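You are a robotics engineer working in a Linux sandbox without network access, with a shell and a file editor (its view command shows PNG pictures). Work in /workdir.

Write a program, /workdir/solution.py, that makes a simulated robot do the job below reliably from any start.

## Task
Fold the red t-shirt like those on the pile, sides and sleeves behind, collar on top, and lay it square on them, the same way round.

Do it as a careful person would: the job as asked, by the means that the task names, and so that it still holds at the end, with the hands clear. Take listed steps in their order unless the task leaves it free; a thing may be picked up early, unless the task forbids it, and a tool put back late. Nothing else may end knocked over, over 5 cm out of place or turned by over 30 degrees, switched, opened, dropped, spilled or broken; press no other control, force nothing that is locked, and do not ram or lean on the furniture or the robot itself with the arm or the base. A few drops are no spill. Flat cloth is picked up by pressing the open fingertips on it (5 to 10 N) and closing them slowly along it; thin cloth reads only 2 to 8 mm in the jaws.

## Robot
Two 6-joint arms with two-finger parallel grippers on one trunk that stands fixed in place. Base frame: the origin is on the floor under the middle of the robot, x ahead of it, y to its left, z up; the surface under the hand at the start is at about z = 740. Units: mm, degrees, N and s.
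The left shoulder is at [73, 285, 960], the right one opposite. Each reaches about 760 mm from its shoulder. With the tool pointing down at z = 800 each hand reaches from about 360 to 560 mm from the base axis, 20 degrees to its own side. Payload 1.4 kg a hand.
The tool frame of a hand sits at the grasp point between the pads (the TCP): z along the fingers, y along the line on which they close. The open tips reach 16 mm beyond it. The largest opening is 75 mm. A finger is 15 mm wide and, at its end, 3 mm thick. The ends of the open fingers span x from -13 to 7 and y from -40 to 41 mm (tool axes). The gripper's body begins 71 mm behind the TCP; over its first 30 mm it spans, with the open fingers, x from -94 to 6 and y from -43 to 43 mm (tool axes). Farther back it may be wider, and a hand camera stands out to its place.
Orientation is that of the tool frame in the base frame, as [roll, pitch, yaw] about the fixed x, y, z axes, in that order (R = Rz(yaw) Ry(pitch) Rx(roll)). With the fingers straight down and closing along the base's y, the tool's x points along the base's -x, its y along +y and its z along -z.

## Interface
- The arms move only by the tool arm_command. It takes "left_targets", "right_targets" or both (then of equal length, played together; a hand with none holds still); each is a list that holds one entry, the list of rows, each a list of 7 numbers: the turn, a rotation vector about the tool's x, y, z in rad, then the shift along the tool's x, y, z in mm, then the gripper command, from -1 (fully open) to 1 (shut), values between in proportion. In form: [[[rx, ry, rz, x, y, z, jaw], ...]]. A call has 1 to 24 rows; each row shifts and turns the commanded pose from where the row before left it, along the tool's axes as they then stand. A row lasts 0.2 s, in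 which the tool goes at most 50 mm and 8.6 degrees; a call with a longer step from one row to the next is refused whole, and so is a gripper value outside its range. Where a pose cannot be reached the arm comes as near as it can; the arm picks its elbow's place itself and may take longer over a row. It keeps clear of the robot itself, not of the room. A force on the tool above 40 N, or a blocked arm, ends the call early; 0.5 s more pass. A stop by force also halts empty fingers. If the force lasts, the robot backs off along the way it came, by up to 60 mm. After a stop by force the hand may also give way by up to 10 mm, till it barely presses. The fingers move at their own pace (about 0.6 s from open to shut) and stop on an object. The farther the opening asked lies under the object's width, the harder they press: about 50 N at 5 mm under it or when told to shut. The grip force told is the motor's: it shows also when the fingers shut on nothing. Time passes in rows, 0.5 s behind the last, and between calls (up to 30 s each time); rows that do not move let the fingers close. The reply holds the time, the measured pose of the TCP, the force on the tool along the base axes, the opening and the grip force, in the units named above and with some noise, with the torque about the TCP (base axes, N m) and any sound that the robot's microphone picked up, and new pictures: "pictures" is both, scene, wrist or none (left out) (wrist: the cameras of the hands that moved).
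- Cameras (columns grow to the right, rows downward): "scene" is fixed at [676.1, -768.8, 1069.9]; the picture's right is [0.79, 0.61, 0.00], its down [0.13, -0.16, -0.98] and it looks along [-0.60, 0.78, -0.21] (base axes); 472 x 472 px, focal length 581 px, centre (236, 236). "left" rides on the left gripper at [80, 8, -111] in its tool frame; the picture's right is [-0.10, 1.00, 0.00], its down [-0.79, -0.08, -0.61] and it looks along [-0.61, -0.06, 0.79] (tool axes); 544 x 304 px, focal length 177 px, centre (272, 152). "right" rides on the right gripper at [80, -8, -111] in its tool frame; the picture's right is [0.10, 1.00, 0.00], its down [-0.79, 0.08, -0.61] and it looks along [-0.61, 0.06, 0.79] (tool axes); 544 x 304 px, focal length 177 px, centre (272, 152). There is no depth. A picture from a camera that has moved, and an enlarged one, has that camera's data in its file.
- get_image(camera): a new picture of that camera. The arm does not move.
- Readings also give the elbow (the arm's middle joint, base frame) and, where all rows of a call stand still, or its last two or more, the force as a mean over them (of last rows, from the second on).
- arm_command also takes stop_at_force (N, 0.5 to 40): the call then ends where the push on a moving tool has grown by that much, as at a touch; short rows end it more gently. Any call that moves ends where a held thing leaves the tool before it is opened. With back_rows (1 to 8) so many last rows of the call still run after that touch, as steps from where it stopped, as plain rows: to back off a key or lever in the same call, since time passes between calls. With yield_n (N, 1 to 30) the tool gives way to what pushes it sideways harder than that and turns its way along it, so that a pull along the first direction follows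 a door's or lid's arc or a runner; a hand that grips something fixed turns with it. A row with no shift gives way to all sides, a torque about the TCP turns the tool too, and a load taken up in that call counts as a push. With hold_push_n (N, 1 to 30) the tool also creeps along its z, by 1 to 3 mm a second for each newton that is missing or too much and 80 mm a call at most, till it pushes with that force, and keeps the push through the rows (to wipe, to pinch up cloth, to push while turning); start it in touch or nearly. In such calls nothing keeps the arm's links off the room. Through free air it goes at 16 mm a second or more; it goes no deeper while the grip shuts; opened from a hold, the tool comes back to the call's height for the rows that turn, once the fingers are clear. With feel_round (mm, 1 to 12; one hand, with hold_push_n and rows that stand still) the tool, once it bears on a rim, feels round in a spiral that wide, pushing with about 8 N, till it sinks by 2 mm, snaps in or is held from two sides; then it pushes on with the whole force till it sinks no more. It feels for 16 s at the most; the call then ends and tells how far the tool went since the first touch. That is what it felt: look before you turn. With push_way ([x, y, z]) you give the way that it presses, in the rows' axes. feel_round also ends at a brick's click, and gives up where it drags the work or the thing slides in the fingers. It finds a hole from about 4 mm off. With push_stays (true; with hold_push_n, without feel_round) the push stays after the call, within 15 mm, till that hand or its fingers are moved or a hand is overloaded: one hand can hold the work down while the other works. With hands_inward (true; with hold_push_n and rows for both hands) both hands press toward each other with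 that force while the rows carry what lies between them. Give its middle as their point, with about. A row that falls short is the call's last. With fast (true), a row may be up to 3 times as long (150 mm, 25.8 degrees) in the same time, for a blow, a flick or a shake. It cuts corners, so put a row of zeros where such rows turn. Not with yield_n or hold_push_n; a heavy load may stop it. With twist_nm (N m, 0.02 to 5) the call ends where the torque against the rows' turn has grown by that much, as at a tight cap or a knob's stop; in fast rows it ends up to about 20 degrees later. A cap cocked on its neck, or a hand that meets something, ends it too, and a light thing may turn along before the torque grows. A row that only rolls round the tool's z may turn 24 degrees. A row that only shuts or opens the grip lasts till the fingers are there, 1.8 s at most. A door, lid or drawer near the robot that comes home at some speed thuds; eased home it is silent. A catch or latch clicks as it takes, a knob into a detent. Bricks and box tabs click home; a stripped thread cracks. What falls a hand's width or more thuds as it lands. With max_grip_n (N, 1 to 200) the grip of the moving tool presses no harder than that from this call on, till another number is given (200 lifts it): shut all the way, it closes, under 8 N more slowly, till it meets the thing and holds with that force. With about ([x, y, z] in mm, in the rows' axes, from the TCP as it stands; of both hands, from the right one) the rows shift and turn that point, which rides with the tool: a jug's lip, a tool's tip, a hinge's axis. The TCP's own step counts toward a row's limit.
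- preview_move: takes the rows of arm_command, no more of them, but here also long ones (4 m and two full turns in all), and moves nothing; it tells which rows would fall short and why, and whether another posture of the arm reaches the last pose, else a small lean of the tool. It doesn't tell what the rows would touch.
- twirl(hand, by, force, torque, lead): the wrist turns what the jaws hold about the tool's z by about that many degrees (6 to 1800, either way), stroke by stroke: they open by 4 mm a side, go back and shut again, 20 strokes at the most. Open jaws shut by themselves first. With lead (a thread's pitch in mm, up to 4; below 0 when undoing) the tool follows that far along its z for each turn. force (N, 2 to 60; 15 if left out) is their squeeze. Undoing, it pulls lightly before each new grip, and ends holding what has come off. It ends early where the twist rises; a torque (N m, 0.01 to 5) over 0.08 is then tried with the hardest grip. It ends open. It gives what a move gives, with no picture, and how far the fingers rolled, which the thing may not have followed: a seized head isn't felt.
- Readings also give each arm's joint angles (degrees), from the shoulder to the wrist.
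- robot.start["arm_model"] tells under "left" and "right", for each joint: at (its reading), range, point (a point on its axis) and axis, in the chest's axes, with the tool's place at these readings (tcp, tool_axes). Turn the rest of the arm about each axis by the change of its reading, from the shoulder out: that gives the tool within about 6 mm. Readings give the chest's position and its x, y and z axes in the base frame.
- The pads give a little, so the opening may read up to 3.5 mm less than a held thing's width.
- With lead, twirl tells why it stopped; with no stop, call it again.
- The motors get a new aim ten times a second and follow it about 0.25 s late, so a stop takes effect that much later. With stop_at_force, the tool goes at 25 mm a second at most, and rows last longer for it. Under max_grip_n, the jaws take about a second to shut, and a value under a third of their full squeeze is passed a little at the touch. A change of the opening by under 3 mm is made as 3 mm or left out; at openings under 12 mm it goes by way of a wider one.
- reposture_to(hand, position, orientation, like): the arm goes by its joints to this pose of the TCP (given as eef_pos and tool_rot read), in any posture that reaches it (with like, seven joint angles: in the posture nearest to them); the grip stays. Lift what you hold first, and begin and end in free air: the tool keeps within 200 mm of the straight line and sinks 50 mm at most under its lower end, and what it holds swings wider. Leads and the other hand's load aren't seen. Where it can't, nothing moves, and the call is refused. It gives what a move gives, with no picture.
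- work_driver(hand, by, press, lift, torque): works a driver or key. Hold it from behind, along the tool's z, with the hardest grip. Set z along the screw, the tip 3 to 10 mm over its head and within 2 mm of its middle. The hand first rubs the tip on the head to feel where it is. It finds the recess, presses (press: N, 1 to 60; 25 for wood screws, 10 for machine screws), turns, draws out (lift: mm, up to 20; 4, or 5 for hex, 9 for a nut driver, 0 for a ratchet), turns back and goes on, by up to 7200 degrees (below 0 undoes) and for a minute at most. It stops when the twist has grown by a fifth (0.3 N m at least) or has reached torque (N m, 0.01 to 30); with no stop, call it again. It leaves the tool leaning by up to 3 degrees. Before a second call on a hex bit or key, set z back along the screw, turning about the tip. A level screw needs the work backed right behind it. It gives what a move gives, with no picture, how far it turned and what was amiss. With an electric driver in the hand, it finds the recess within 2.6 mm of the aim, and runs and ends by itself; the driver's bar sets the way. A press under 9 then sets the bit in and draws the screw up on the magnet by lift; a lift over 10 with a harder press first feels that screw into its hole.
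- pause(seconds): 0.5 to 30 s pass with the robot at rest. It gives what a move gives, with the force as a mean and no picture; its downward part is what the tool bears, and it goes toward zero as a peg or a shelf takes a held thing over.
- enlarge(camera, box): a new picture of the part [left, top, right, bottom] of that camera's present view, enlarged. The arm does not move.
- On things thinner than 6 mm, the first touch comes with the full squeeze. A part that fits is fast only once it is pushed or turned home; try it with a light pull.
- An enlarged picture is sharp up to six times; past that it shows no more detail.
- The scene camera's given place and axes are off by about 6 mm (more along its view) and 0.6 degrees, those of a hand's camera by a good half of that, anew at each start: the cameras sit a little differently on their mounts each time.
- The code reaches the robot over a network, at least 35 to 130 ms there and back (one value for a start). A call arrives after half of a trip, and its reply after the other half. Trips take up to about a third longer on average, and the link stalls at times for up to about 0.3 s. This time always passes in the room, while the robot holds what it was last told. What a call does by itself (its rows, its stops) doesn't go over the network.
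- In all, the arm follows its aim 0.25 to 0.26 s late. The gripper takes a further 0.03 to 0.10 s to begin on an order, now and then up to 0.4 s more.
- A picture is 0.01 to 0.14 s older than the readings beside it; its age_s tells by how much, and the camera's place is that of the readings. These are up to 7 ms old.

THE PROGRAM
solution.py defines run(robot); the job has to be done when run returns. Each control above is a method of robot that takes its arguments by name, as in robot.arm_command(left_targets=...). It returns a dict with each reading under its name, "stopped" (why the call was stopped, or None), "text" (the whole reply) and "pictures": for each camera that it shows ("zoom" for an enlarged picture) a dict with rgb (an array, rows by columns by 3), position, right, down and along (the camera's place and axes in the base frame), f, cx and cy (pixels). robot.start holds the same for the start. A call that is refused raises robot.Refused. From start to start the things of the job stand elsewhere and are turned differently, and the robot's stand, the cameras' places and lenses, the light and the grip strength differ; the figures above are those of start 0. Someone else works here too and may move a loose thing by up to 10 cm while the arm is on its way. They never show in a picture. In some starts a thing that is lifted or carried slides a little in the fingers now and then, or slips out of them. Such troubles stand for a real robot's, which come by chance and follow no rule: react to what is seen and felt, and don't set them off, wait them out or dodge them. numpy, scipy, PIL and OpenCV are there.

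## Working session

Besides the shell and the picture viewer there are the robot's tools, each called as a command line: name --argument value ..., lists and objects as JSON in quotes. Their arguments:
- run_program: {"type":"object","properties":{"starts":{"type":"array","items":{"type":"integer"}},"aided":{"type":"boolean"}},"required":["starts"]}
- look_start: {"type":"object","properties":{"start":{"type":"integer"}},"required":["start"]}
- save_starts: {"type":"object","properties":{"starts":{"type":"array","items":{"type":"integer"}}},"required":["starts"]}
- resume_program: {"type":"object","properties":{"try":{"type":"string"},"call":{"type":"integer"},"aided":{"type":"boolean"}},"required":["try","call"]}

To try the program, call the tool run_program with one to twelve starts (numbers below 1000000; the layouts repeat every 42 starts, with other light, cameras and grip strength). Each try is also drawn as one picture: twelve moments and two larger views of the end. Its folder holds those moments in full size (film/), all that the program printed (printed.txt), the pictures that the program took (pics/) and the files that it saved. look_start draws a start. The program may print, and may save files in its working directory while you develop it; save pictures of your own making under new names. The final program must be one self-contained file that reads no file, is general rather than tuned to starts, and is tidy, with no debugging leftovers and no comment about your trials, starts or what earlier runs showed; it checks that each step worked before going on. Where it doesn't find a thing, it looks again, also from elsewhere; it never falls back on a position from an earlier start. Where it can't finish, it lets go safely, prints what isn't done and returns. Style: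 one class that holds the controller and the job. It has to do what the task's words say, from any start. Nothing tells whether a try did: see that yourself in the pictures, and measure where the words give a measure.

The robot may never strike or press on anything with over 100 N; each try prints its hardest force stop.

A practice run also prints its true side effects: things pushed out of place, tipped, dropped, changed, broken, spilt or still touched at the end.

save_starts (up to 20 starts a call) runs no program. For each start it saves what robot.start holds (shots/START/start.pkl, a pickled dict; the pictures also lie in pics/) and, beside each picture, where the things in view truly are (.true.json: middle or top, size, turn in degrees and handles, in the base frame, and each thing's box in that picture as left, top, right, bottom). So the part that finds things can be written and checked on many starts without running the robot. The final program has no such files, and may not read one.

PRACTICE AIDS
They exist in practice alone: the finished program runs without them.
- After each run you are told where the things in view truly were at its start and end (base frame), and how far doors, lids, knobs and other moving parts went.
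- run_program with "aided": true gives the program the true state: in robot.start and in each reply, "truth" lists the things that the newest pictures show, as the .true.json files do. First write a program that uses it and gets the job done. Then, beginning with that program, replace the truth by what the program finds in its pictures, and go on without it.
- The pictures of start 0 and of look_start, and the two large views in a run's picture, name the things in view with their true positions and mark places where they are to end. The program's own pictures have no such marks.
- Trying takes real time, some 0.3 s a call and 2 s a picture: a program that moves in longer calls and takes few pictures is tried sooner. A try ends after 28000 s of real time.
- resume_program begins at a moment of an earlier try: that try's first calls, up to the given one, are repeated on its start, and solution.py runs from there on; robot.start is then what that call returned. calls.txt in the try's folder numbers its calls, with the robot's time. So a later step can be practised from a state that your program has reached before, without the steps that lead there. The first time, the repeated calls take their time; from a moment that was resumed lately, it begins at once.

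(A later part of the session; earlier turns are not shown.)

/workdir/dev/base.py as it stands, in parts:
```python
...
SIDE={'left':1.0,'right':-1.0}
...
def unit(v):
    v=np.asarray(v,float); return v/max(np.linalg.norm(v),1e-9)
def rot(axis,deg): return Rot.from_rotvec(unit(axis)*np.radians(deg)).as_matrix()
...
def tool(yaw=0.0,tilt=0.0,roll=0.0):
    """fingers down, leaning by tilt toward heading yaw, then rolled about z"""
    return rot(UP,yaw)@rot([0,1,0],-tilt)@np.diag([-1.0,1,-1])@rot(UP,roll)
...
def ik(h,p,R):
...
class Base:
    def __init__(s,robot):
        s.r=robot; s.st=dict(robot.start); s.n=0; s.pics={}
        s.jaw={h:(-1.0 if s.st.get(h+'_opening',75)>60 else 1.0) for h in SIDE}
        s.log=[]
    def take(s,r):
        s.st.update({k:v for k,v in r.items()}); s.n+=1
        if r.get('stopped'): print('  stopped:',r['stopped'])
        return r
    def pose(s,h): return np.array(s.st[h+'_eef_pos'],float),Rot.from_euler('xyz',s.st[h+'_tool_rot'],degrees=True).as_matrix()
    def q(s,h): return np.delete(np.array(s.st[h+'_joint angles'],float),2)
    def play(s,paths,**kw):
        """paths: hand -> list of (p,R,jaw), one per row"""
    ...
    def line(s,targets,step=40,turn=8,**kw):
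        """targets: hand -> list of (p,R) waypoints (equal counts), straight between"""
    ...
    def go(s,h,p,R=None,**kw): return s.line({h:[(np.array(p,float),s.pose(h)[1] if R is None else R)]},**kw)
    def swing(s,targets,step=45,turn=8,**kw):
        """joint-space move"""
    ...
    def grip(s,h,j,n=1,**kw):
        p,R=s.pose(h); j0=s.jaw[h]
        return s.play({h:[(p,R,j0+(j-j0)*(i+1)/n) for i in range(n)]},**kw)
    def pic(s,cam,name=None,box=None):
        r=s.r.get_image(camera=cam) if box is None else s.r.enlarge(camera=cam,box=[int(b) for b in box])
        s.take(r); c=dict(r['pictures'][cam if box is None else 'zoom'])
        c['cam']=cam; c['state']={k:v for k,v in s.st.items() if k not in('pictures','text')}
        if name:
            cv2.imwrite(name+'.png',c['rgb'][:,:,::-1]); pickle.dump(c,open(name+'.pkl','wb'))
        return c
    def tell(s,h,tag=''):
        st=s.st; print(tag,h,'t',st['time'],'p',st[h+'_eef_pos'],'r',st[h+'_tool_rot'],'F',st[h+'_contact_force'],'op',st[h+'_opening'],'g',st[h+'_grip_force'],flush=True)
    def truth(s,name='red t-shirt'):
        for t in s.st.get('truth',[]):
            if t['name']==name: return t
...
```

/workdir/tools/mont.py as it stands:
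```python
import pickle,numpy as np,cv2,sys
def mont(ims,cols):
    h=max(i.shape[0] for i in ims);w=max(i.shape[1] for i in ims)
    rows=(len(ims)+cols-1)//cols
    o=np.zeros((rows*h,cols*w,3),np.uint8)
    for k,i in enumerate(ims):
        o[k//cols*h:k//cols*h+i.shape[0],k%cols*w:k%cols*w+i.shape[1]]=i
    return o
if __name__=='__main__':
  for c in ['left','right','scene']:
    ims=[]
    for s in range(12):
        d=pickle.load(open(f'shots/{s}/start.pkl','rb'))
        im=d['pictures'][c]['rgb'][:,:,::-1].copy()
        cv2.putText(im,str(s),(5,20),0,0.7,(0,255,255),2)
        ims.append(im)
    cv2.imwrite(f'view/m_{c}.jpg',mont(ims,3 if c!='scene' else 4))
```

run_program --starts '[42]' --aided true

```text
start 42: the program ran to its end; ended at 16 s after 16 calls; force stops 0; side effects: party tee is still touched; picture: runs/006_start42/film.png
truly, at the start (base frame, mm): red t-shirt middle [430.0, -320.0, 776.0], its own corners (two of the hem, then the upper outer ends) [[459.0, -246.0, 745.0], [436.0, -315.0, 745.0], [319.0, -323.0, 745.0], [522.0, -302.0, 745.0]], the middle of its top edge [373.0, -387.0, 749.0], 21% lying open; shirt basket middle [422.0, -313.0, 780.0], turned 155.0 degrees; folded red t-shirt middle [362.0, -9.0, 771.0], turned -94.0 degrees; folded red t-shirt middle [372.0, -10.0, 750.0], turned -97.0 degrees
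truly, at the end (base frame, mm): red t-shirt middle [465.0, -256.0, 1308.0], its own corners (two of the hem, then the upper outer ends) [[486.0, -227.0, 1200.0], [508.0, -242.0, 1207.0], [478.0, -338.0, 1208.0], [393.0, -221.0, 1206.0]], the middle of its top edge [533.0, -269.0, 1261.0], 15% lying open; folded red t-shirt middle [362.0, -9.0, 771.0], turned -94.0 degrees; folded red t-shirt middle [372.0, -10.0, 750.0], turned -97.0 degrees
  WARN margin left [45.9 50.5 46.2 93.3 89.8  0.9]
  WARN margin right [-4.  41.1 59.9 93.9 91.  -3.9]
 left t 1.8 p [357.4, 96.2, 953.0] r [-179.9, -7.0, 146.2] F [-1.9, 1.0, -0.7] op 75.1 g 0.0
 right t 1.8 p [373.0, -329.7, 970.0] r [179.7, -9.8, 180.0] F [-1.8, 1.1, -0.8] op 75.1 g 0.2
 left t 3.8 p [333.7, 197.3, 1106.7] r [179.6, 29.5, 144.6] F [0.5, -1.8, 1.2] op 75.1 g 0.1
 right t 3.8 p [400.5, -499.2, 1098.6] r [-179.6, 24.6, 150.3] F [-0.5, 1.0, -1.0] op 75.1 g 0.0
down right t 7.2 p [441.3, -320.6, 814.9] r [180.0, 1.1, 179.9] F [-1.5, 0.4, 0.4] op 75.1 g 0.1
shut right t 9.9 p [440.9, -320.1, 814.0] r [179.9, 0.9, -179.9] F [-0.4, 0.6, 0.6] op 3.8 g 49.9
up right t 11.3 p [437.6, -318.9, 954.6] r [180.0, 0.0, -179.9] F [-0.4, -0.2, -1.6] op 3.8 g 49.9
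up right t 14.5 p [445.6, -255.2, 1396.4] r [171.1, 89.1, 178.7] F [-1.4, -0.2, -3.6] op 3.8 g 50.2
{'name': 'red t-shirt', 'centre': [464.0, -254.0, 1308.0], 'corners': [[381.0, -224.0, 1210.0], [459.0, -374.0, 1297.0], [562.0, -297.0, 1260.0], [455.0, -151.0, 1248.0]], 'top_z': 1435.0, 'own_corners': [[485.0, -228.0, 1200.0], [509.0, -242.0, 1208.0], [465.0, -338.0, 1208.0], [387.0, -210.0, 1208.0]], 'lies_open': 0.15, 'neck': [534.0, -265.0, 1261.0]}
{'name': 'red t-shirt', 'centre': [465.0, -256.0, 1308.0], 'corners': [[390.0, -219.0, 1225.0], [464.0, -374.0, 1296.0], [551.0, -305.0, 1257.0], [469.0, -162.0, 1247.0]], 'top_z': 1435.0, 'own_corners': [[486.0, -227.0, 1200.0], [508.0, -242.0, 1207.0], [478.0, -339.0, 1208.0], [392.0, -222.0, 1206.0]], 'lies_open': 0.14, 'neck': [533.0, -269.0, 1261.0]}
real 201.4607994556427
```

```bash
cd /workdir && cat > tools/m.py <<'E'
import sys,cv2,numpy as np,glob
sys.path.insert(0,'/workdir/tools')
from mont import mont
cols=int(sys.argv[1]); sc=float(sys.argv[2]); ims=[]
for f in sys.argv[3:]:
    im=cv2.imread(f)
    if im is None: continue
    if im.shape[0]==472: im=cv2.resize(im,(304,304),interpolation=cv2.INTER_AREA)
    im=cv2.resize(im,None,fx=sc,fy=sc,interpolation=cv2.INTER_CUBIC if sc>1 else cv2.INTER_AREA)
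    cv2.putText(im,'/'.join(f.split('/')[-2:])[:-4],(4,14),0,0.45,(0,255,255),1); ims.append(im)
cv2.imwrite('/workdir/view/m.jpg',mont(ims,cols),[1,88])
E
python3 tools/m.py 3 1 runs/006_start42/[abc]_*.png; cat runs/006_start42/calls.txt
```

```text
1 1.8 s arm_command
2 1.9 s get_image
3 1.9 s get_image
4 2.0 s enlarge
5 3.8 s arm_command
6 3.9 s get_image
7 4.0 s get_image
8 6.0 s arm_command
9 7.2 s arm_command
10 9.9 s arm_command
11 11.3 s arm_command
12 14.5 s arm_command
13 15.9 s arm_command
14 15.9 s get_image
15 16.0 s get_image
16 16.1 s get_image
```

View /workdir/view/m.jpg

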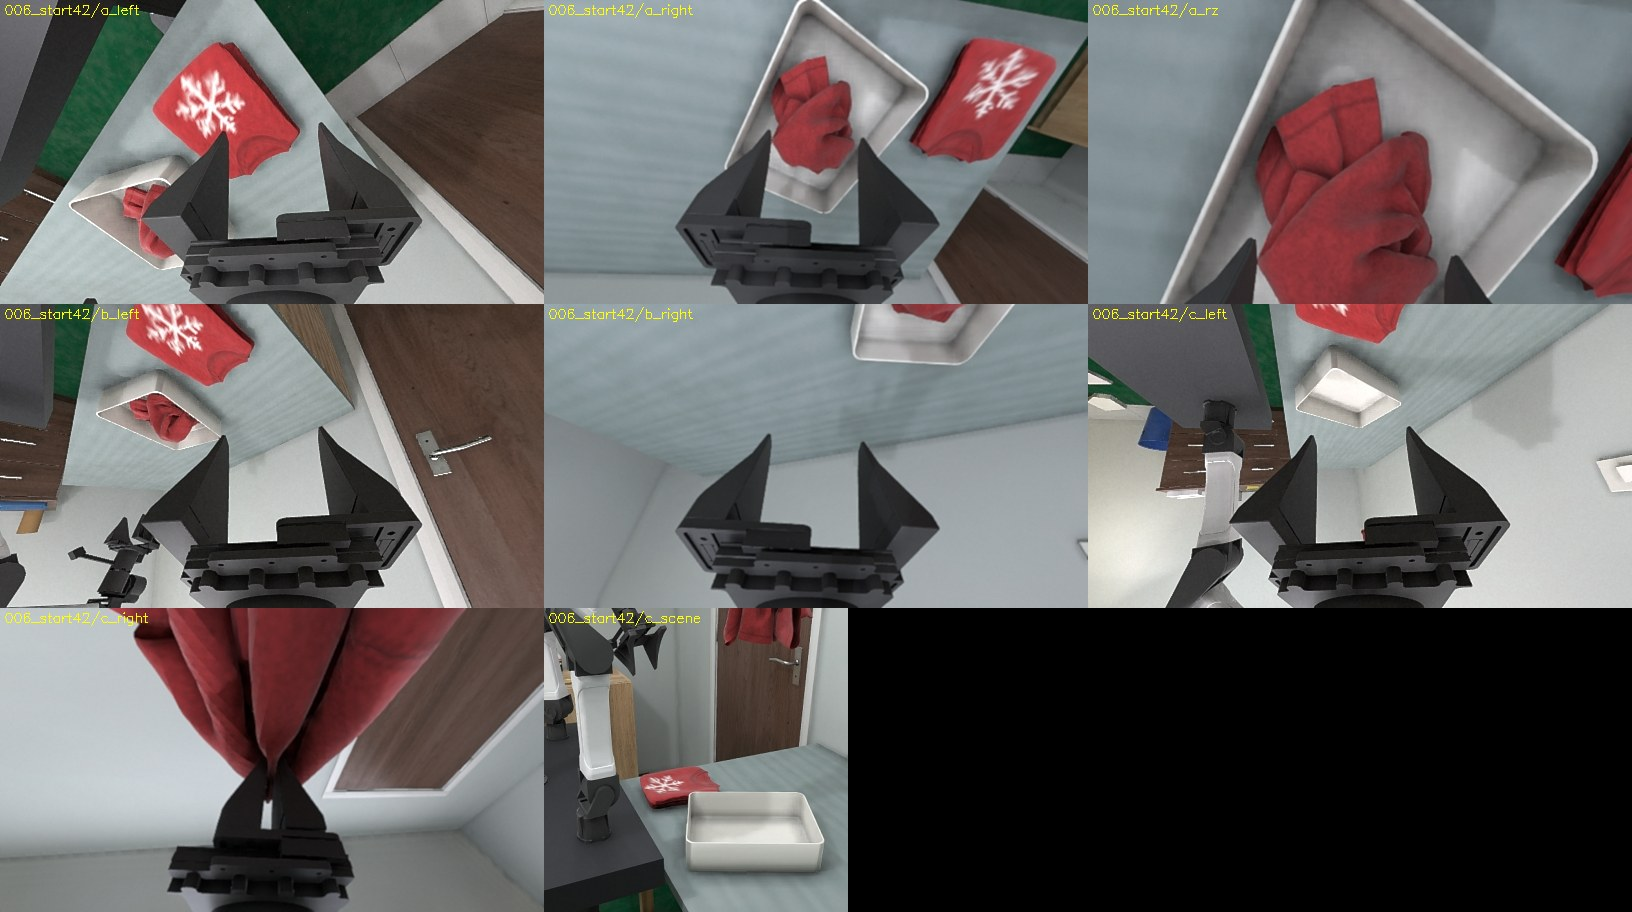

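```bash
cd /workdir && python3 - <<'E'
import re
s=open('dev/base.py').read()
s=s.replace("""        s.log=[]
""","""        s.t0=time.time(); s.tl=s.t0; s.sl=s.st.get('time',0); s.trace=open('trace.txt','w')
        s.start_no=int(os.getcwd().split('start')[-1].split('_')[0])
""").replace("""        if r.get('stopped'): print('  stopped:',r['stopped'])
""","""        if r.get('stopped'): print('  stopped:',r['stopped'])
        now=time.time(); t=s.truth()
        print(s.n,'sim %.1f (+%.1f) real %.0f (+%.0f)'%(s.st['time'],s.st['time']-s.sl,now-s.t0,now-s.tl),'L',s.st['left_eef_pos'],s.st['left_opening'],'R',s.st['right_eef_pos'],s.st['right_contact_force'],s.st['right_opening'],t and (t['own_corners'],t['neck'],t['lies_open']),file=s.trace,flush=True)
        s.tl=now; s.sl=s.st['time']
""")
s+='''
def view_tool(h,eye,look,spin=0.0,up=20.0):
    """tool pose that puts the camera at eye and look in the free upper band of the picture"""
    eye=np.array(eye,float); d=unit(np.array(look,float)-eye); yaw=np.degrees(np.arctan2(d[1],d[0])); t=np.degrees(np.arccos(-d[2]))
    R=rot(d,spin)@tool(yaw,t-37.6+up)
    return eye-R@np.array([80,8*SIDE[h],-110.]),R
'''
open('dev/base.py','w').write(s)
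E
cat > solution.py <<'E'
import sys; sys.path.insert(0,'/workdir/dev')
from base import *
def pinch(b,h,p,R,opening=45,z0=790):
    j=1-2*opening/75
    b.jaw[h]=j
    b.swing({h:(np.array([p[0],p[1],900.]),R)})
    b.go(h,[p[0],p[1],z0],R); b.tell(h,'above')
    b.go(h,[p[0],p[1],745],R,step=5,stop_at_force=6); b.tell(h,'touch')
    r=b.grip(h,1.0,n=5,hold_push_n=7); b.tell(h,'shut')
def run(robot):
    b=Base(robot); k=b.start_no//42
    b.pic('right','a0'); T=b.truth(); C=np.array(T['own_corners']); cen=np.array(T['centre'])
    c=C[{1:2,2:0,3:3}[k]]
    p=c+unit((cen-c)*[1,1,0])*12
    R=tool({1:-25,2:-25,3:-25}[k],0)
    b.jaw['left']=1.0
    pinch(b,'right',p,R)
    b.line({'right':[(np.array([p[0],p[1],960.]),R),(np.array([450,-300,1150.]),tool(0,45)),(np.array([450,-250,1350.]),tool(8,90))]})
    b.tell('right','up')
    b.swing({'left':view_tool('left',[300,250,1200.],[450,-250,1100],spin=90)})
    b.pic('left','c_left'); b.pic('right','c_right'); b.pic('scene','c_scene'); print(b.truth())
    b.line({'right':[(np.array([300,-850,1250.]),tool(-66,80)),(np.array([350,-870,1150.]),tool(-63,60)),(np.array([250,-520,790.]),tool(-50,0))]})
    b.grip('right',-1.0)
    b.jaw['right']=-1
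    b.go('right',[250,-520,900.])
    b.jaw['right']=1
    b.swing({'right':view_tool('right',[200,-500,1150.],[320,-720,740])})
    b.pic('right','d_right'); print(b.truth())
E
python3 - <<'E'
import sys; sys.path.insert(0,'/workdir/dev')
from base import *
for sp in (90,-90,60,-60): print(sp,ik('left',*view_tool('left',[300,250,1200.],[450,-250,1100],spin=sp)))
print(ik('right',*view_tool('right',[200,-500,1150.],[320,-720,740])))
for p,R in [(np.array([300,-850,1250.]),tool(-66,80)),(np.array([350,-870,1150.]),tool(-63,60)),(np.array([250,-520,790.]),tool(-50,0))]: print(ik('right',p,R))
E
```

```text
90 [ 34.4 -50.5 135.4  16.1  69.3 -97.3]
-90 [ -0.4  27.2  55.8 105.8  10.5  -5.7]
60 [ 33.3 -38.3 113.2  35.9  67.4 -72.5]
-60 [  2.6  25.8  41.  104.1  19.4 -16.2]
[-55.6  17.6  64.1  84.5  91.4   5.6]
[-66.6  37.5  25.3  37.2  89.4  -0.1]
None
[-49.3  27.6 116.5  35.9  90.    0.7]
```

```bash
cd /workdir && sed -i 's/np.array(\[350,-870,1150.\]),tool(-63,60)/np.array([310,-830,1120.]),tool(-64,60)/' solution.py && python3 - <<'E'
import sys; sys.path.insert(0,'/workdir/dev')
from base import *
print(ik('right',np.array([310,-830,1120.]),tool(-64,60)))
E
```

```text
[-64.9  34.1  46.4  39.5  89.2  -0.5]
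```

run_program --starts '[42,84,126]' --aided true

```text
start 42: the program ran to its end; ended at 29 s after 16 calls; force stops 0; side effects: none; picture: runs/007_start42/film.png
truly, at the start (base frame, mm): red t-shirt middle [430.0, -320.0, 776.0], its own corners (two of the hem, then the upper outer ends) [[459.0, -246.0, 745.0], [436.0, -315.0, 745.0], [319.0, -323.0, 745.0], [522.0, -302.0, 745.0]], the middle of its top edge [373.0, -387.0, 749.0], 21% lying open; shirt basket middle [422.0, -313.0, 780.0], turned 155.0 degrees; folded red t-shirt middle [362.0, -9.0, 771.0], turned -94.0 degrees; folded red t-shirt middle [372.0, -10.0, 750.0], turned -97.0 degrees
truly, at the end (base frame, mm): red t-shirt middle [303.0, -745.0, 759.0], its own corners (two of the hem, then the upper outer ends) [[348.0, -959.0, 742.0], [330.0, -789.0, 750.0], [249.0, -510.0, 747.0], [302.0, -844.0, 741.0]], the middle of its top edge [379.0, -711.0, 755.0], 36% lying open; shirt basket middle [422.0, -313.0, 780.0], turned 155.0 degrees; folded red t-shirt middle [362.0, -9.0, 771.0], turned -94.0 degrees
above right t 2.6 p [331.1, -321.7, 791.4] r [180.0, 0.1, 154.7] F [-0.4, -0.8, 0.6] op 44.9 g 0.1
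  stopped: stopped in row 9 (right hand): the force on the tool changed by as much as was asked; the commanded pose now lies on the row's line, as far along as the tool got
touch right t 5.0 p [331.3, -322.6, 763.7] r [-179.9, -0.2, 154.6] F [0.7, -0.2, 1.6] op 44.9 g 0.0
shut right t 7.6 p [331.3, -323.2, 761.3] r [-179.6, -0.3, 154.7] F [-1.4, 0.2, 8.0] op 4.1 g 38.3
up right t 11.8 p [453.3, -251.8, 1333.9] r [161.1, 88.4, 168.6] F [-0.5, -1.2, -2.5] op 3.8 g 37.3
{'name': 'red t-shirt', 'centre': [490.0, -246.0, 1133.0], 'corners': [[413.0, -235.0, 1002.0], [526.0, -336.0, 1010.0], [550.0, -207.0, 925.0], [488.0, -160.0, 1195.0]], 'top_z': 1354.0, 'own_corners': [[541.0, -211.0, 920.0], [459.0, -240.0, 1073.0], [470.0, -251.0, 1316.0], [449.0, -259.0, 931.0]], 'lies_open': 0.11, 'neck': [495.0, -183.0, 1149.0]}
  WARN margin right -0.45668974574740595
{'name': 'red t-shirt', 'centre': [303.0, -745.0, 759.0], 'corners': [[239.0, -499.0, 749.0], [261.0, -885.0, 764.0], [348.0, -959.0, 742.0], [299.0, -531.0, 746.0]], 'top_z': 805.0, 'own_corners': [[348.0, -959.0, 742.0], [330.0, -789.0, 750.0], [249.0, -510.0, 747.0], [302.0, -844.0, 741.0]], 'lies_open': 0.36, 'neck': [379.0, -711.0, 755.0]}

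start 84: the program ran to its end; ended at 35 s after 16 calls; force stops 0; side effects: none; picture: runs/007_start84/film.png
truly, at the start (base frame, mm): red t-shirt middle [430.0, -320.0, 776.0], its own corners (two of the hem, then the upper outer ends) [[459.0, -246.0, 745.0], [436.0, -315.0, 745.0], [320.0, -323.0, 745.0], [522.0, -302.0, 745.0]], the middle of its top edge [373.0, -386.0, 749.0], 21% lying open; folded red t-shirt middle [362.0, -8.0, 771.0], turned -94.0 degrees; folded red t-shirt middle [372.0, -10.0, 750.0], turned -97.0 degrees; shirt basket middle [422.0, -313.0, 780.0], turned 155.0 degrees
truly, at the end (base frame, mm): red t-shirt middle [277.0, -624.0, 758.0], its own corners (two of the hem, then the upper outer ends) [[288.0, -567.0, 753.0], [329.0, -648.0, 742.0], [277.0, -820.0, 741.0], [319.0, -550.0, 741.0]], the middle of its top edge [328.0, -725.0, 749.0], 32% lying open; folded red t-shirt middle [362.0, -8.0, 771.0], turned -94.0 degrees; shirt basket middle [422.0, -313.0, 780.0], turned 155.0 degrees
above right t 3.3 p [456.7, -257.3, 793.0] r [179.7, 0.5, 154.9] F [-1.4, 0.0, 0.4] op 45.1 g 0.0
  stopped: stopped in row 9 (right hand): the force on the tool changed by as much as was asked; the commanded pose now lies on the row's line, as far along as the tool got
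touch right t 5.6 p [457.4, -257.3, 776.8] r [179.8, 0.2, 155.2] F [0.8, 0.3, 1.0] op 45.1 g 0.0
shut right t 12.8 p [457.5, -257.9, 769.2] r [179.6, 0.5, 155.2] F [-0.2, -0.5, 6.8] op 8.5 g 14.8
up right t 17.0 p [454.1, -250.2, 1322.9] r [169.3, 87.7, 177.0] F [-1.1, -0.9, -2.2] op 8.1 g 12.4
{'name': 'red t-shirt', 'centre': [500.0, -256.0, 1236.0], 'corners': [[439.0, -202.0, 1218.0], [434.0, -285.0, 1241.0], [561.0, -337.0, 1174.0], [565.0, -190.0, 1234.0]], 'top_z': 1352.0, 'own_corners': [[502.0, -247.0, 1245.0], [462.0, -279.0, 1080.0], [534.0, -284.0, 1065.0], [451.0, -205.0, 1199.0]], 'lies_open': 0.13, 'neck': [518.0, -248.0, 1169.0]}
  WARN margin right -0.45668974574740595
{'name': 'red t-shirt', 'centre': [277.0, -624.0, 758.0], 'corners': [[195.0, -775.0, 752.0], [343.0, -768.0, 773.0], [345.0, -517.0, 745.0], [221.0, -508.0, 753.0]], 'top_z': 805.0, 'own_corners': [[288.0, -567.0, 753.0], [329.0, -648.0, 742.0], [277.0, -820.0, 741.0], [319.0, -550.0, 741.0]], 'lies_open': 0.32, 'neck': [328.0, -725.0, 749.0]}

start 126: the program ran to its end; ended at 31 s after 16 calls; force stops 0; side effects: none; picture: runs/007_start126/film.png
truly, at the start (base frame, mm): red t-shirt middle [430.0, -320.0, 776.0], its own corners (two of the hem, then the upper outer ends) [[459.0, -246.0, 745.0], [436.0, -315.0, 745.0], [320.0, -323.0, 745.0], [522.0, -302.0, 745.0]], the middle of its top edge [373.0, -386.0, 749.0], 21% lying open; folded red t-shirt middle [362.0, -8.0, 771.0], turned -94.0 degrees; folded red t-shirt middle [372.0, -10.0, 750.0], turned -97.0 degrees; shirt basket middle [422.0, -313.0, 780.0], turned 155.0 degrees
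truly, at the end (base frame, mm): red t-shirt middle [432.0, -319.0, 775.0], its own corners (two of the hem, then the upper outer ends) [[460.0, -245.0, 745.0], [438.0, -314.0, 745.0], [322.0, -323.0, 745.0], [524.0, -300.0, 745.0]], the middle of its top edge [376.0, -386.0, 749.0], 21% lying open; folded red t-shirt middle [362.0, -8.0, 771.0], turned -94.0 degrees; shirt basket middle [425.0, -312.0, 780.0], turned 156.0 degrees
above right t 3.1 p [511.7, -304.2, 797.0] r [179.7, 0.5, 155.1] F [-0.7, 1.4, 0.6] op 45.0 g 0.1
  stopped: stopped in row 8 (right hand): the force on the tool changed by as much as was asked; the commanded pose now lies on the row's line, as far along as the tool got
touch right t 5.3 p [509.3, -304.9, 778.8] r [-179.9, -0.1, 154.7] F [0.1, 0.0, 0.8] op 45.0 g 0.1
shut right t 12.4 p [512.5, -305.6, 775.3] r [-179.7, 0.7, 154.6] F [-1.5, 0.0, 7.1] op 0.0 g 12.9
  WARN margin right -99
up right t 14.0 p [514.0, -304.4, 906.5] r [179.6, 0.5, 154.8] F [-3.7, 0.6, -1.8] op 0.0 g 13.2
{'name': 'red t-shirt', 'centre': [432.0, -319.0, 775.0], 'corners': [[305.0, -313.0, 752.0], [350.0, -390.0, 746.0], [552.0, -294.0, 747.0], [517.0, -247.0, 748.0]], 'top_z': 854.0, 'own_corners': [[460.0, -245.0, 745.0], [438.0, -314.0, 745.0], [322.0, -323.0, 745.0], [524.0, -300.0, 745.0]], 'lies_open': 0.21, 'neck': [376.0, -386.0, 749.0]}
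  WARN margin right -0.45668974574740595
{'name': 'red t-shirt', 'centre': [432.0, -319.0, 775.0], 'corners': [[305.0, -313.0, 752.0], [350.0, -390.0, 746.0], [552.0, -294.0, 747.0], [517.0, -247.0, 748.0]], 'top_z': 854.0, 'own_corners': [[460.0, -245.0, 745.0], [438.0, -314.0, 745.0], [322.0, -323.0, 745.0], [524.0, -300.0, 745.0]], 'lies_open': 0.21, 'neck': [376.0, -386.0, 749.0]}
```

```bash
cd /workdir; ls runs; for d in runs/00[7-9]*; do echo $d; cat $d/trace.txt; done
```

```text
002_start1
005_start0
006_start42
007_start126
007_start42
007_start84
runs/007_start126
1 sim 0.0 (+0.0) real 1 (+1) L [270.5, -30.5, 986.6] 75.0 R [234.7, -315.8, 1008.2] [-0.4, -0.1, -0.5] 75.0 ([[459.0, -246.0, 745.0], [436.0, -315.0, 745.0], [320.0, -323.0, 745.0], [522.0, -302.0, 745.0]], [373.0, -386.0, 749.0], 0.21)
2 sim 2.0 (+2.0) real 5 (+4) L [270.4, -30.6, 986.6] 75.0 R [509.9, -305.8, 898.7] [-2.2, -0.7, 0.2] 45.0 ([[459.0, -246.0, 745.0], [436.0, -315.0, 745.0], [320.0, -323.0, 745.0], [522.0, -302.0, 745.0]], [373.0, -386.0, 749.0], 0.21)
3 sim 3.1 (+1.1) real 8 (+3) L [270.5, -30.6, 986.6] 75.0 R [511.7, -304.2, 797.0] [-0.7, 1.4, 0.6] 45.0 ([[459.0, -246.0, 745.0], [436.0, -315.0, 745.0], [320.0, -323.0, 745.0], [522.0, -302.0, 745.0]], [373.0, -386.0, 749.0], 0.21)
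4 sim 5.3 (+2.2) real 52 (+44) L [270.5, -30.6, 986.6] 75.0 R [509.3, -304.9, 778.8] [0.1, 0.0, 0.8] 45.0 ([[459.0, -246.0, 745.0], [436.0, -315.0, 745.0], [320.0, -323.0, 745.0], [522.0, -302.0, 745.0]], [373.0, -386.0, 749.0], 0.2)
5 sim 12.4 (+7.1) real 209 (+157) L [270.5, -30.6, 986.6] 75.0 R [512.5, -305.6, 775.3] [-1.5, 0.0, 7.1] 0.0 ([[460.0, -245.0, 745.0], [438.0, -314.0, 745.0], [322.0, -323.0, 745.0], [524.0, -300.0, 745.0]], [376.0, -386.0, 749.0], 0.21)
6 sim 14.0 (+1.6) real 228 (+19) L [270.5, -30.6, 986.6] 75.0 R [514.0, -304.4, 906.5] [-3.7, 0.6, -1.8] 0.0 ([[460.0, -245.0, 745.0], [438.0, -314.0, 745.0], [322.0, -323.0, 745.0], [524.0, -300.0, 745.0]], [376.0, -386.0, 749.0], 0.21)
7 sim 19.4 (+5.4) real 235 (+8) L [295.9, 117.7, 1168.9] 0.0 R [513.9, -303.4, 906.4] [-0.5, -0.7, 0.0] 0.0 ([[460.0, -245.0, 745.0], [438.0, -314.0, 745.0], [322.0, -323.0, 745.0], [524.0, -300.0, 745.0]], [376.0, -386.0, 749.0], 0.21)
8 sim 19.4 (+0.0) real 238 (+2) L [295.9, 117.7, 1168.9] 0.0 R [513.9, -303.4, 906.4] [-0.5, -0.7, 0.0] 0.0 ([[460.0, -245.0, 745.0], [438.0, -314.0, 745.0], [322.0, -323.0, 745.0], [524.0, -300.0, 745.0]], [376.0, -386.0, 749.0], 0.21)
9 sim 19.4 (+0.0) real 238 (+1) L [295.9, 117.7, 1168.9] 0.0 R [513.9, -303.4, 906.4] [-0.5, -0.7, 0.0] 0.0 ([[460.0, -245.0, 745.0], [438.0, -314.0, 745.0], [322.0, -323.0, 745.0], [524.0, -300.0, 745.0]], [376.0, -386.0, 749.0], 0.21)
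10 sim 19.4 (+0.0) real 240 (+1) L [295.9, 117.7, 1168.9] 0.0 R [513.9, -303.4, 906.4] [-0.5, -0.7, 0.0] 0.0 ([[460.0, -245.0, 745.0], [438.0, -314.0, 745.0], [322.0, -323.0, 745.0], [524.0, -300.0, 745.0]], [376.0, -386.0, 749.0], 0.21)
11 sim 23.7 (+4.3) real 247 (+8) L [295.9, 117.7, 1168.7] 0.0 R [310.6, -842.2, 1247.1] [0.5, 0.9, -0.2] 0.0 ([[460.0, -245.0, 745.0], [438.0, -314.0, 745.0], [322.0, -323.0, 745.0], [524.0, -300.0, 745.0]], [376.0, -386.0, 749.0], 0.21)
12 sim 26.3 (+2.6) real 250 (+3) L [294.4, 117.4, 1169.3] 0.0 R [337.9, -733.3, 886.0] [-0.2, 0.2, 0.1] 0.0 ([[460.0, -245.0, 745.0], [438.0, -314.0, 745.0], [322.0, -323.0, 745.0], [524.0, -300.0, 745.0]], [376.0, -386.0, 749.0], 0.21)
13 sim 27.5 (+1.2) real 253 (+2) L [294.6, 117.8, 1169.3] 0.0 R [338.0, -733.1, 883.7] [-0.1, -0.2, 0.3] 75.0 ([[460.0, -245.0, 745.0], [438.0, -314.0, 745.0], [322.0, -323.0, 745.0], [524.0, -300.0, 745.0]], [376.0, -386.0, 749.0], 0.21)
14 sim 29.2 (+1.7) real 256 (+3) L [294.7, 117.9, 1169.3] 0.0 R [249.5, -520.8, 902.4] [0.7, -1.3, -0.4] 75.0 ([[460.0, -245.0, 745.0], [438.0, -314.0, 745.0], [322.0, -323.0, 745.0], [524.0, -300.0, 745.0]], [376.0, -386.0, 749.0], 0.21)
15 sim 30.9 (+1.7) real 260 (+4) L [294.6, 117.8, 1169.2] 0.0 R [256.1, -587.5, 1061.1] [-0.9, 1.5, -1.8] 0.0 ([[460.0, -245.0, 745.0], [438.0, -314.0, 745.0], [322.0, -323.0, 745.0], [524.0, -300.0, 745.0]], [376.0, -386.0, 749.0], 0.21)
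16 sim 30.9 (+0.0) real 261 (+1) L [294.6, 117.8, 1169.2] 0.0 R [256.1, -587.5, 1061.1] [-0.9, 1.5, -1.8] 0.0 ([[460.0, -245.0, 745.0], [438.0, -314.0, 745.0], [322.0, -323.0, 745.0], [524.0, -300.0, 745.0]], [376.0, -386.0, 749.0], 0.21)
runs/007_start42
1 sim 0.0 (+0.0) real 1 (+1) L [305.4, 300.0, 986.1] 75.1 R [312.2, -326.5, 986.3] [0.7, -0.4, 0.6] 75.1 ([[459.0, -246.0, 745.0], [436.0, -315.0, 745.0], [319.0, -323.0, 745.0], [522.0, -302.0, 745.0]], [373.0, -387.0, 749.0], 0.21)
2 sim 1.4 (+1.4) real 4 (+3) L [305.4, 299.9, 986.1] 75.1 R [330.8, -323.2, 900.5] [0.2, -0.4, 0.9] 44.9 ([[459.0, -246.0, 745.0], [436.0, -315.0, 745.0], [319.0, -323.0, 745.0], [522.0, -302.0, 745.0]], [373.0, -387.0, 749.0], 0.21)
3 sim 2.6 (+1.2) real 13 (+9) L [305.4, 300.0, 986.1] 75.1 R [331.1, -321.7, 791.4] [-0.4, -0.8, 0.6] 44.9 ([[459.0, -246.0, 745.0], [436.0, -315.0, 745.0], [319.0, -323.0, 745.0], [522.0, -302.0, 745.0]], [373.0, -387.0, 749.0], 0.21)
4 sim 5.0 (+2.4) real 82 (+69) L [305.4, 300.0, 986.1] 75.1 R [331.3, -322.6, 763.7] [0.7, -0.2, 1.6] 44.9 ([[459.0, -246.0, 745.0], [435.0, -314.0, 745.0], [320.0, -324.0, 745.0], [522.0, -302.0, 745.0]], [372.0, -387.0, 749.0], 0.2)
5 sim 7.6 (+2.6) real 166 (+84) L [305.4, 300.0, 986.1] 75.1 R [331.3, -323.2, 761.3] [-1.4, 0.2, 8.0] 4.1 ([[458.0, -245.0, 745.0], [430.0, -316.0, 745.0], [321.0, -318.0, 749.0], [522.0, -302.0, 745.0]], [370.0, -388.0, 748.0], 0.2)
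6 sim 11.8 (+4.2) real 291 (+125) L [305.4, 300.0, 986.1] 75.1 R [453.3, -251.8, 1333.9] [-0.5, -1.2, -2.5] 3.8 ([[559.0, -214.0, 922.0], [468.0, -240.0, 1072.0], [470.0, -251.0, 1316.0], [466.0, -257.0, 929.0]], [498.0, -177.0, 1150.0], 0.11)
7 sim 16.6 (+4.8) real 368 (+78) L [294.0, 116.6, 1169.7] 0.0 R [453.2, -251.7, 1334.1] [-0.7, -0.3, -1.0] 3.8 ([[542.0, -212.0, 920.0], [459.0, -240.0, 1074.0], [470.0, -251.0, 1316.0], [449.0, -259.0, 932.0]], [495.0, -183.0, 1149.0], 0.11)
8 sim 16.6 (+0.0) real 371 (+3) L [294.0, 116.6, 1169.7] 0.0 R [453.2, -251.7, 1334.1] [-0.7, -0.3, -1.0] 3.8 ([[542.0, -212.0, 920.0], [459.0, -240.0, 1074.0], [470.0, -251.0, 1316.0], [449.0, -259.0, 932.0]], [495.0, -183.0, 1149.0], 0.11)
9 sim 16.6 (+0.0) real 378 (+7) L [294.0, 116.6, 1169.7] 0.0 R [453.2, -251.7, 1334.1] [-0.7, -0.3, -1.0] 3.8 ([[542.0, -211.0, 920.0], [459.0, -240.0, 1074.0], [470.0, -251.0, 1316.0], [449.0, -259.0, 932.0]], [495.0, -184.0, 1149.0], 0.11)
10 sim 16.6 (+0.0) real 382 (+4) L [294.0, 116.6, 1169.7] 0.0 R [453.2, -251.7, 1334.1] [-0.7, -0.3, -1.0] 3.8 ([[541.0, -211.0, 920.0], [459.0, -240.0, 1073.0], [470.0, -251.0, 1316.0], [449.0, -259.0, 931.0]], [495.0, -183.0, 1149.0], 0.11)
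11 sim 22.4 (+5.8) real 485 (+103) L [293.8, 116.4, 1169.5] 0.0 R [296.2, -728.8, 1012.4] [0.2, -1.7, 1.0] 3.2 ([[347.0, -961.0, 742.0], [332.0, -800.0, 755.0], [298.0, -728.0, 984.0], [302.0, -844.0, 741.0]], [383.0, -776.0, 802.0], 0.19)
12 sim 24.6 (+2.2) real 533 (+48) L [293.8, 116.4, 1169.4] 0.0 R [262.3, -523.7, 792.8] [-0.9, 0.1, 0.8] 3.2 ([[348.0, -959.0, 742.0], [329.0, -789.0, 750.0], [259.0, -511.0, 774.0], [302.0, -844.0, 741.0]], [378.0, -710.0, 754.0], 0.35)
13 sim 25.9 (+1.3) real 560 (+27) L [293.8, 116.4, 1169.4] 0.0 R [260.7, -521.5, 791.1] [-0.2, 0.3, -0.1] 75.1 ([[348.0, -959.0, 742.0], [330.0, -789.0, 750.0], [249.0, -510.0, 747.0], [302.0, -844.0, 741.0]], [379.0, -711.0, 755.0], 0.36)
14 sim 27.1 (+1.2) real 561 (+2) L [293.8, 116.4, 1169.4] 0.0 R [247.6, -520.9, 898.3] [0.7, -0.1, -0.1] 75.1 ([[348.0, -959.0, 742.0], [330.0, -789.0, 750.0], [249.0, -510.0, 747.0], [302.0, -844.0, 741.0]], [379.0, -711.0, 755.0], 0.36)
15 sim 28.7 (+1.6) real 565 (+3) L [293.8, 116.4, 1169.3] 0.0 R [261.6, -586.8, 1064.4] [-1.1, 2.1, -1.0] 0.0 ([[348.0, -959.0, 742.0], [330.0, -789.0, 750.0], [249.0, -510.0, 747.0], [302.0, -844.0, 741.0]], [379.0, -711.0, 755.0], 0.36)
16 sim 28.7 (+0.0) real 567 (+2) L [293.8, 116.4, 1169.3] 0.0 R [261.6, -586.8, 1064.4] [-1.1, 2.1, -1.0] 0.0 ([[348.0, -959.0, 742.0], [330.0, -789.0, 750.0], [249.0, -510.0, 747.0], [302.0, -844.0, 741.0]], [379.0, -711.0, 755.0], 0.36)
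runs/007_start84
1 sim 0.0 (+0.0) real 1 (+1) L [271.9, -12.7, 986.8] 75.0 R [286.2, -350.9, 986.0] [0.0, 0.3, -0.9] 75.0 ([[459.0, -246.0, 745.0], [436.0, -315.0, 745.0], [320.0, -323.0, 745.0], [522.0, -302.0, 745.0]], [373.0, -386.0, 749.0], 0.21)
2 sim 2.0 (+2.0) real 4 (+3) L [272.0, -12.7, 986.8] 75.0 R [454.8, -257.8, 900.8] [-1.7, 0.1, -0.1] 45.1 ([[459.0, -246.0, 745.0], [436.0, -315.0, 745.0], [320.0, -323.0, 745.0], [522.0, -302.0, 745.0]], [373.0, -386.0, 749.0], 0.21)
3 sim 3.3 (+1.3) real 22 (+18) L [271.9, -12.8, 986.8] 75.0 R [456.7, -257.3, 793.0] [-1.4, 0.0, 0.4] 45.1 ([[459.0, -246.0, 745.0], [435.0, -315.0, 745.0], [320.0, -323.0, 745.0], [522.0, -302.0, 745.0]], [373.0, -387.0, 749.0], 0.2)
4 sim 5.6 (+2.3) real 113 (+91) L [271.8, -12.8, 986.8] 75.0 R [457.4, -257.3, 776.8] [0.8, 0.3, 1.0] 45.1 ([[459.0, -246.0, 745.0], [430.0, -313.0, 745.0], [320.0, -323.0, 745.0], [522.0, -302.0, 745.0]], [373.0, -387.0, 749.0], 0.21)
5 sim 12.8 (+7.2) real 360 (+246) L [271.8, -12.8, 986.8] 75.0 R [457.5, -257.9, 769.2] [-0.2, -0.5, 6.8] 8.5 ([[461.0, -241.0, 745.0], [431.0, -307.0, 745.0], [320.0, -323.0, 745.0], [525.0, -300.0, 745.0]], [374.0, -387.0, 750.0], 0.21)
6 sim 17.0 (+4.2) real 470 (+111) L [271.8, -12.8, 986.8] 75.0 R [454.1, -250.2, 1322.9] [-1.1, -0.9, -2.2] 8.1 ([[503.0, -246.0, 1245.0], [466.0, -275.0, 1079.0], [541.0, -282.0, 1066.0], [453.0, -204.0, 1199.0]], [522.0, -246.0, 1170.0], 0.13)
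7 sim 22.4 (+5.4) real 593 (+123) L [294.3, 117.6, 1168.2] 0.0 R [453.9, -250.1, 1323.2] [-0.4, 0.1, -1.1] 8.1 ([[502.0, -247.0, 1245.0], [462.0, -279.0, 1080.0], [534.0, -284.0, 1065.0], [451.0, -205.0, 1199.0]], [518.0, -248.0, 1169.0], 0.13)
8 sim 22.4 (+0.0) real 598 (+5) L [294.3, 117.6, 1168.2] 0.0 R [453.9, -250.1, 1323.2] [-0.4, 0.1, -1.1] 8.1 ([[502.0, -247.0, 1245.0], [462.0, -279.0, 1080.0], [534.0, -284.0, 1065.0], [451.0, -205.0, 1199.0]], [519.0, -248.0, 1169.0], 0.13)
9 sim 22.4 (+0.0) real 602 (+4) L [294.3, 117.6, 1168.2] 0.0 R [453.9, -250.1, 1323.2] [-0.4, 0.1, -1.1] 8.1 ([[502.0, -247.0, 1245.0], [462.0, -279.0, 1080.0], [534.0, -284.0, 1065.0], [451.0, -205.0, 1199.0]], [519.0, -248.0, 1169.0], 0.13)
10 sim 22.4 (+0.0) real 605 (+3) L [294.3, 117.6, 1168.2] 0.0 R [453.9, -250.1, 1323.2] [-0.4, 0.1, -1.1] 8.1 ([[502.0, -247.0, 1245.0], [462.0, -279.0, 1080.0], [534.0, -284.0, 1065.0], [451.0, -205.0, 1199.0]], [518.0, -248.0, 1169.0], 0.13)
11 sim 28.2 (+5.8) real 765 (+161) L [294.3, 117.4, 1168.0] 0.0 R [299.9, -727.2, 1011.9] [1.1, -1.2, -1.0] 7.6 ([[321.0, -719.0, 907.0], [307.0, -656.0, 762.0], [290.0, -820.0, 741.0], [318.0, -662.0, 877.0]], [317.0, -748.0, 806.0], 0.14)
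12 sim 30.5 (+2.3) real 810 (+44) L [294.4, 117.6, 1168.0] 0.0 R [268.4, -523.8, 793.8] [-0.8, 0.8, 0.3] 7.6 ([[287.0, -567.0, 752.0], [329.0, -648.0, 742.0], [276.0, -820.0, 741.0], [319.0, -550.0, 741.0]], [328.0, -725.0, 749.0], 0.31)
13 sim 31.7 (+1.2) real 834 (+24) L [294.3, 117.5, 1168.0] 0.0 R [268.3, -521.6, 792.9] [0.2, -0.7, 0.0] 75.0 ([[288.0, -567.0, 753.0], [329.0, -648.0, 742.0], [277.0, -820.0, 741.0], [319.0, -550.0, 741.0]], [328.0, -725.0, 749.0], 0.33)
14 sim 32.9 (+1.2) real 851 (+17) L [294.3, 117.5, 1168.0] 0.0 R [250.3, -517.4, 896.7] [0.3, -0.7, 0.2] 75.0 ([[288.0, -567.0, 753.0], [329.0, -648.0, 742.0], [277.0, -820.0, 741.0], [319.0, -550.0, 741.0]], [328.0, -725.0, 749.0], 0.33)
15 sim 34.5 (+1.6) real 854 (+4) L [294.3, 117.5, 1167.9] 0.0 R [256.0, -586.5, 1064.0] [-1.1, 2.2, -1.7] 0.0 ([[288.0, -567.0, 753.0], [329.0, -648.0, 742.0], [277.0, -820.0, 741.0], [319.0, -550.0, 741.0]], [328.0, -725.0, 749.0], 0.32)
16 sim 34.5 (+0.0) real 856 (+1) L [294.3, 117.5, 1167.9] 0.0 R [256.0, -586.5, 1064.0] [-1.1, 2.2, -1.7] 0.0 ([[288.0, -567.0, 753.0], [329.0, -648.0, 742.0], [277.0, -820.0, 741.0], [319.0, -550.0, 741.0]], [328.0, -725.0, 749.0], 0.32)
```

```bash
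cd /workdir && stat -c '%y %n' runs/007*/a0.png runs/007*/d_right.png; python3 tools/m.py 3 1 runs/007_start42/{a0,c_left,c_right,c_scene,d_right}.png runs/007_start84/{c_left,c_right,c_scene,d_right}.png
```

```text
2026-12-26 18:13:47.135698746 +0000 runs/007_start126/a0.png
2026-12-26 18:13:43.390958540 +0000 runs/007_start42/a0.png
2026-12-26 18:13:44.158958572 +0000 runs/007_start84/a0.png
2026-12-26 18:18:06.778969649 +0000 runs/007_start126/d_right.png
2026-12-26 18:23:08.776690883 +0000 runs/007_start42/d_right.png
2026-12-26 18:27:58.898994624 +0000 runs/007_start84/d_right.png
```

View /workdir/view/m.jpg

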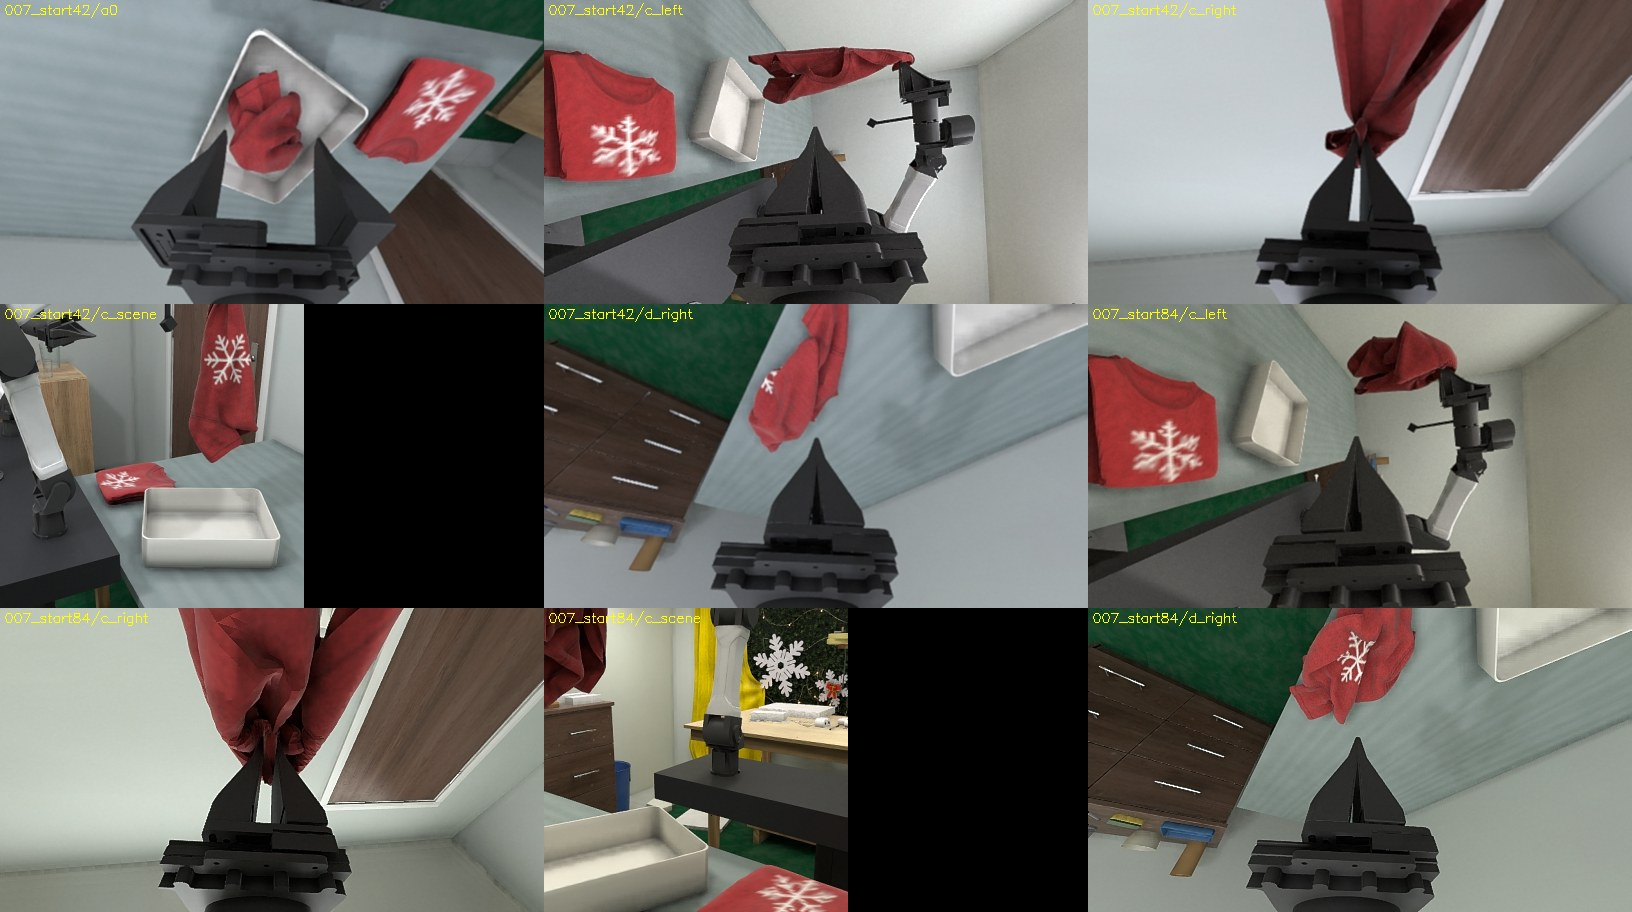

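```bash
cd /workdir && cat > solution.py <<'E'
import time,os
def run(robot):
    t=time.time(); print(os.getcwd(),t); time.sleep(10); print(time.time(), list(robot.start.keys()))
E
cat > tools/edges.py <<'E'
import pickle,numpy as np,cv2,sys
sys.path.insert(0,'/workdir/tools')
from mont import mont
def ortho(c,x0,x1,y0,y1,s,z=740):
    X,Y=np.meshgrid(np.arange(x1,x0,-s),np.arange(y1,y0,-s),indexing='ij')
    P=np.stack([X,Y,np.full_like(X,z)],-1)-c['position']
    d=P@c['along']; u=c['cx']+c['f']*(P@c['right'])/d; v=c['cy']+c['f']*(P@c['down'])/d
    u[d<=0]=-9
    return cv2.remap(c['rgb'],u.astype('f4')-.5,v.astype('f4')-.5,cv2.INTER_LINEAR)[:,:,::-1].copy()
if __name__=='__main__':
  ims=[]
  for s in [0,1,2,3,5,9]:
    d=pickle.load(open(f'shots/{s}/start.pkl','rb'))
    for h in ['left','right']:
        im=ortho(d['pictures'][h],50,950,-1100,300,3.)
        for x in range(100,950,100): cv2.line(im,(0,int((950-x)/3)),(999,int((950-x)/3)),(0,255,255),1)
        for y in range(-1000,300,200): cv2.line(im,(int((300-y)/3),0),(int((300-y)/3),999),(0,255,255),1)
        ims.append(im)
  cv2.imwrite('view/m.jpg',mont(ims,4))
E
python3 tools/edges.py
```

```text
(no output)
```

resume_program --try "runs/005_start0" --call 2

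```text
start 0: the program ran to its end; ended at 2 s after 0 calls; force stops 0; side effects: none; picture: runs/008_start0/film.png
truly, at the start (base frame, mm): red t-shirt middle [430.0, -320.0, 776.0], its own corners (two of the hem, then the upper outer ends) [[459.0, -246.0, 745.0], [436.0, -315.0, 745.0], [319.0, -323.0, 745.0], [522.0, -302.0, 745.0]], the middle of its top edge [373.0, -387.0, 749.0], 21% lying open; folded red t-shirt middle [362.0, -9.0, 771.0], turned -94.0 degrees; folded red t-shirt middle [372.0, -10.0, 750.0], turned -97.0 degrees; shirt basket middle [422.0, -313.0, 780.0], turned 155.0 degrees
truly, at the end (base frame, mm): red t-shirt middle [430.0, -320.0, 776.0], its own corners (two of the hem, then the upper outer ends) [[459.0, -246.0, 745.0], [436.0, -315.0, 745.0], [319.0, -323.0, 745.0], [522.0, -302.0, 745.0]], the middle of its top edge [373.0, -387.0, 749.0], 21% lying open; folded red t-shirt middle [362.0, -9.0, 771.0], turned -94.0 degrees; folded red t-shirt middle [372.0, -10.0, 750.0], turned -97.0 degrees; shirt basket middle [422.0, -313.0, 780.0], turned 155.0 degrees
/workdir/runs/008_start0 1798309973.892343
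1798309983.892573 ['stopped', 'text', 'time', 'left_eef_pos', 'left_tool_rot', 'left_contact_force', 'left_mean force', 'left_torque', 'left_opening', 'left_grip_force', 'left_joint angles', 'left_elbow', 'right_eef_pos', 'right_tool_rot', 'right_contact_force', 'right_mean force', 'right_torque', 'right_opening', 'right_grip_force', 'right_joint angles', 'right_elbow', "right joints allow a turn about the tool's z of", 'chest position', 'chest axes', 'pictures', 'arm_model']
```

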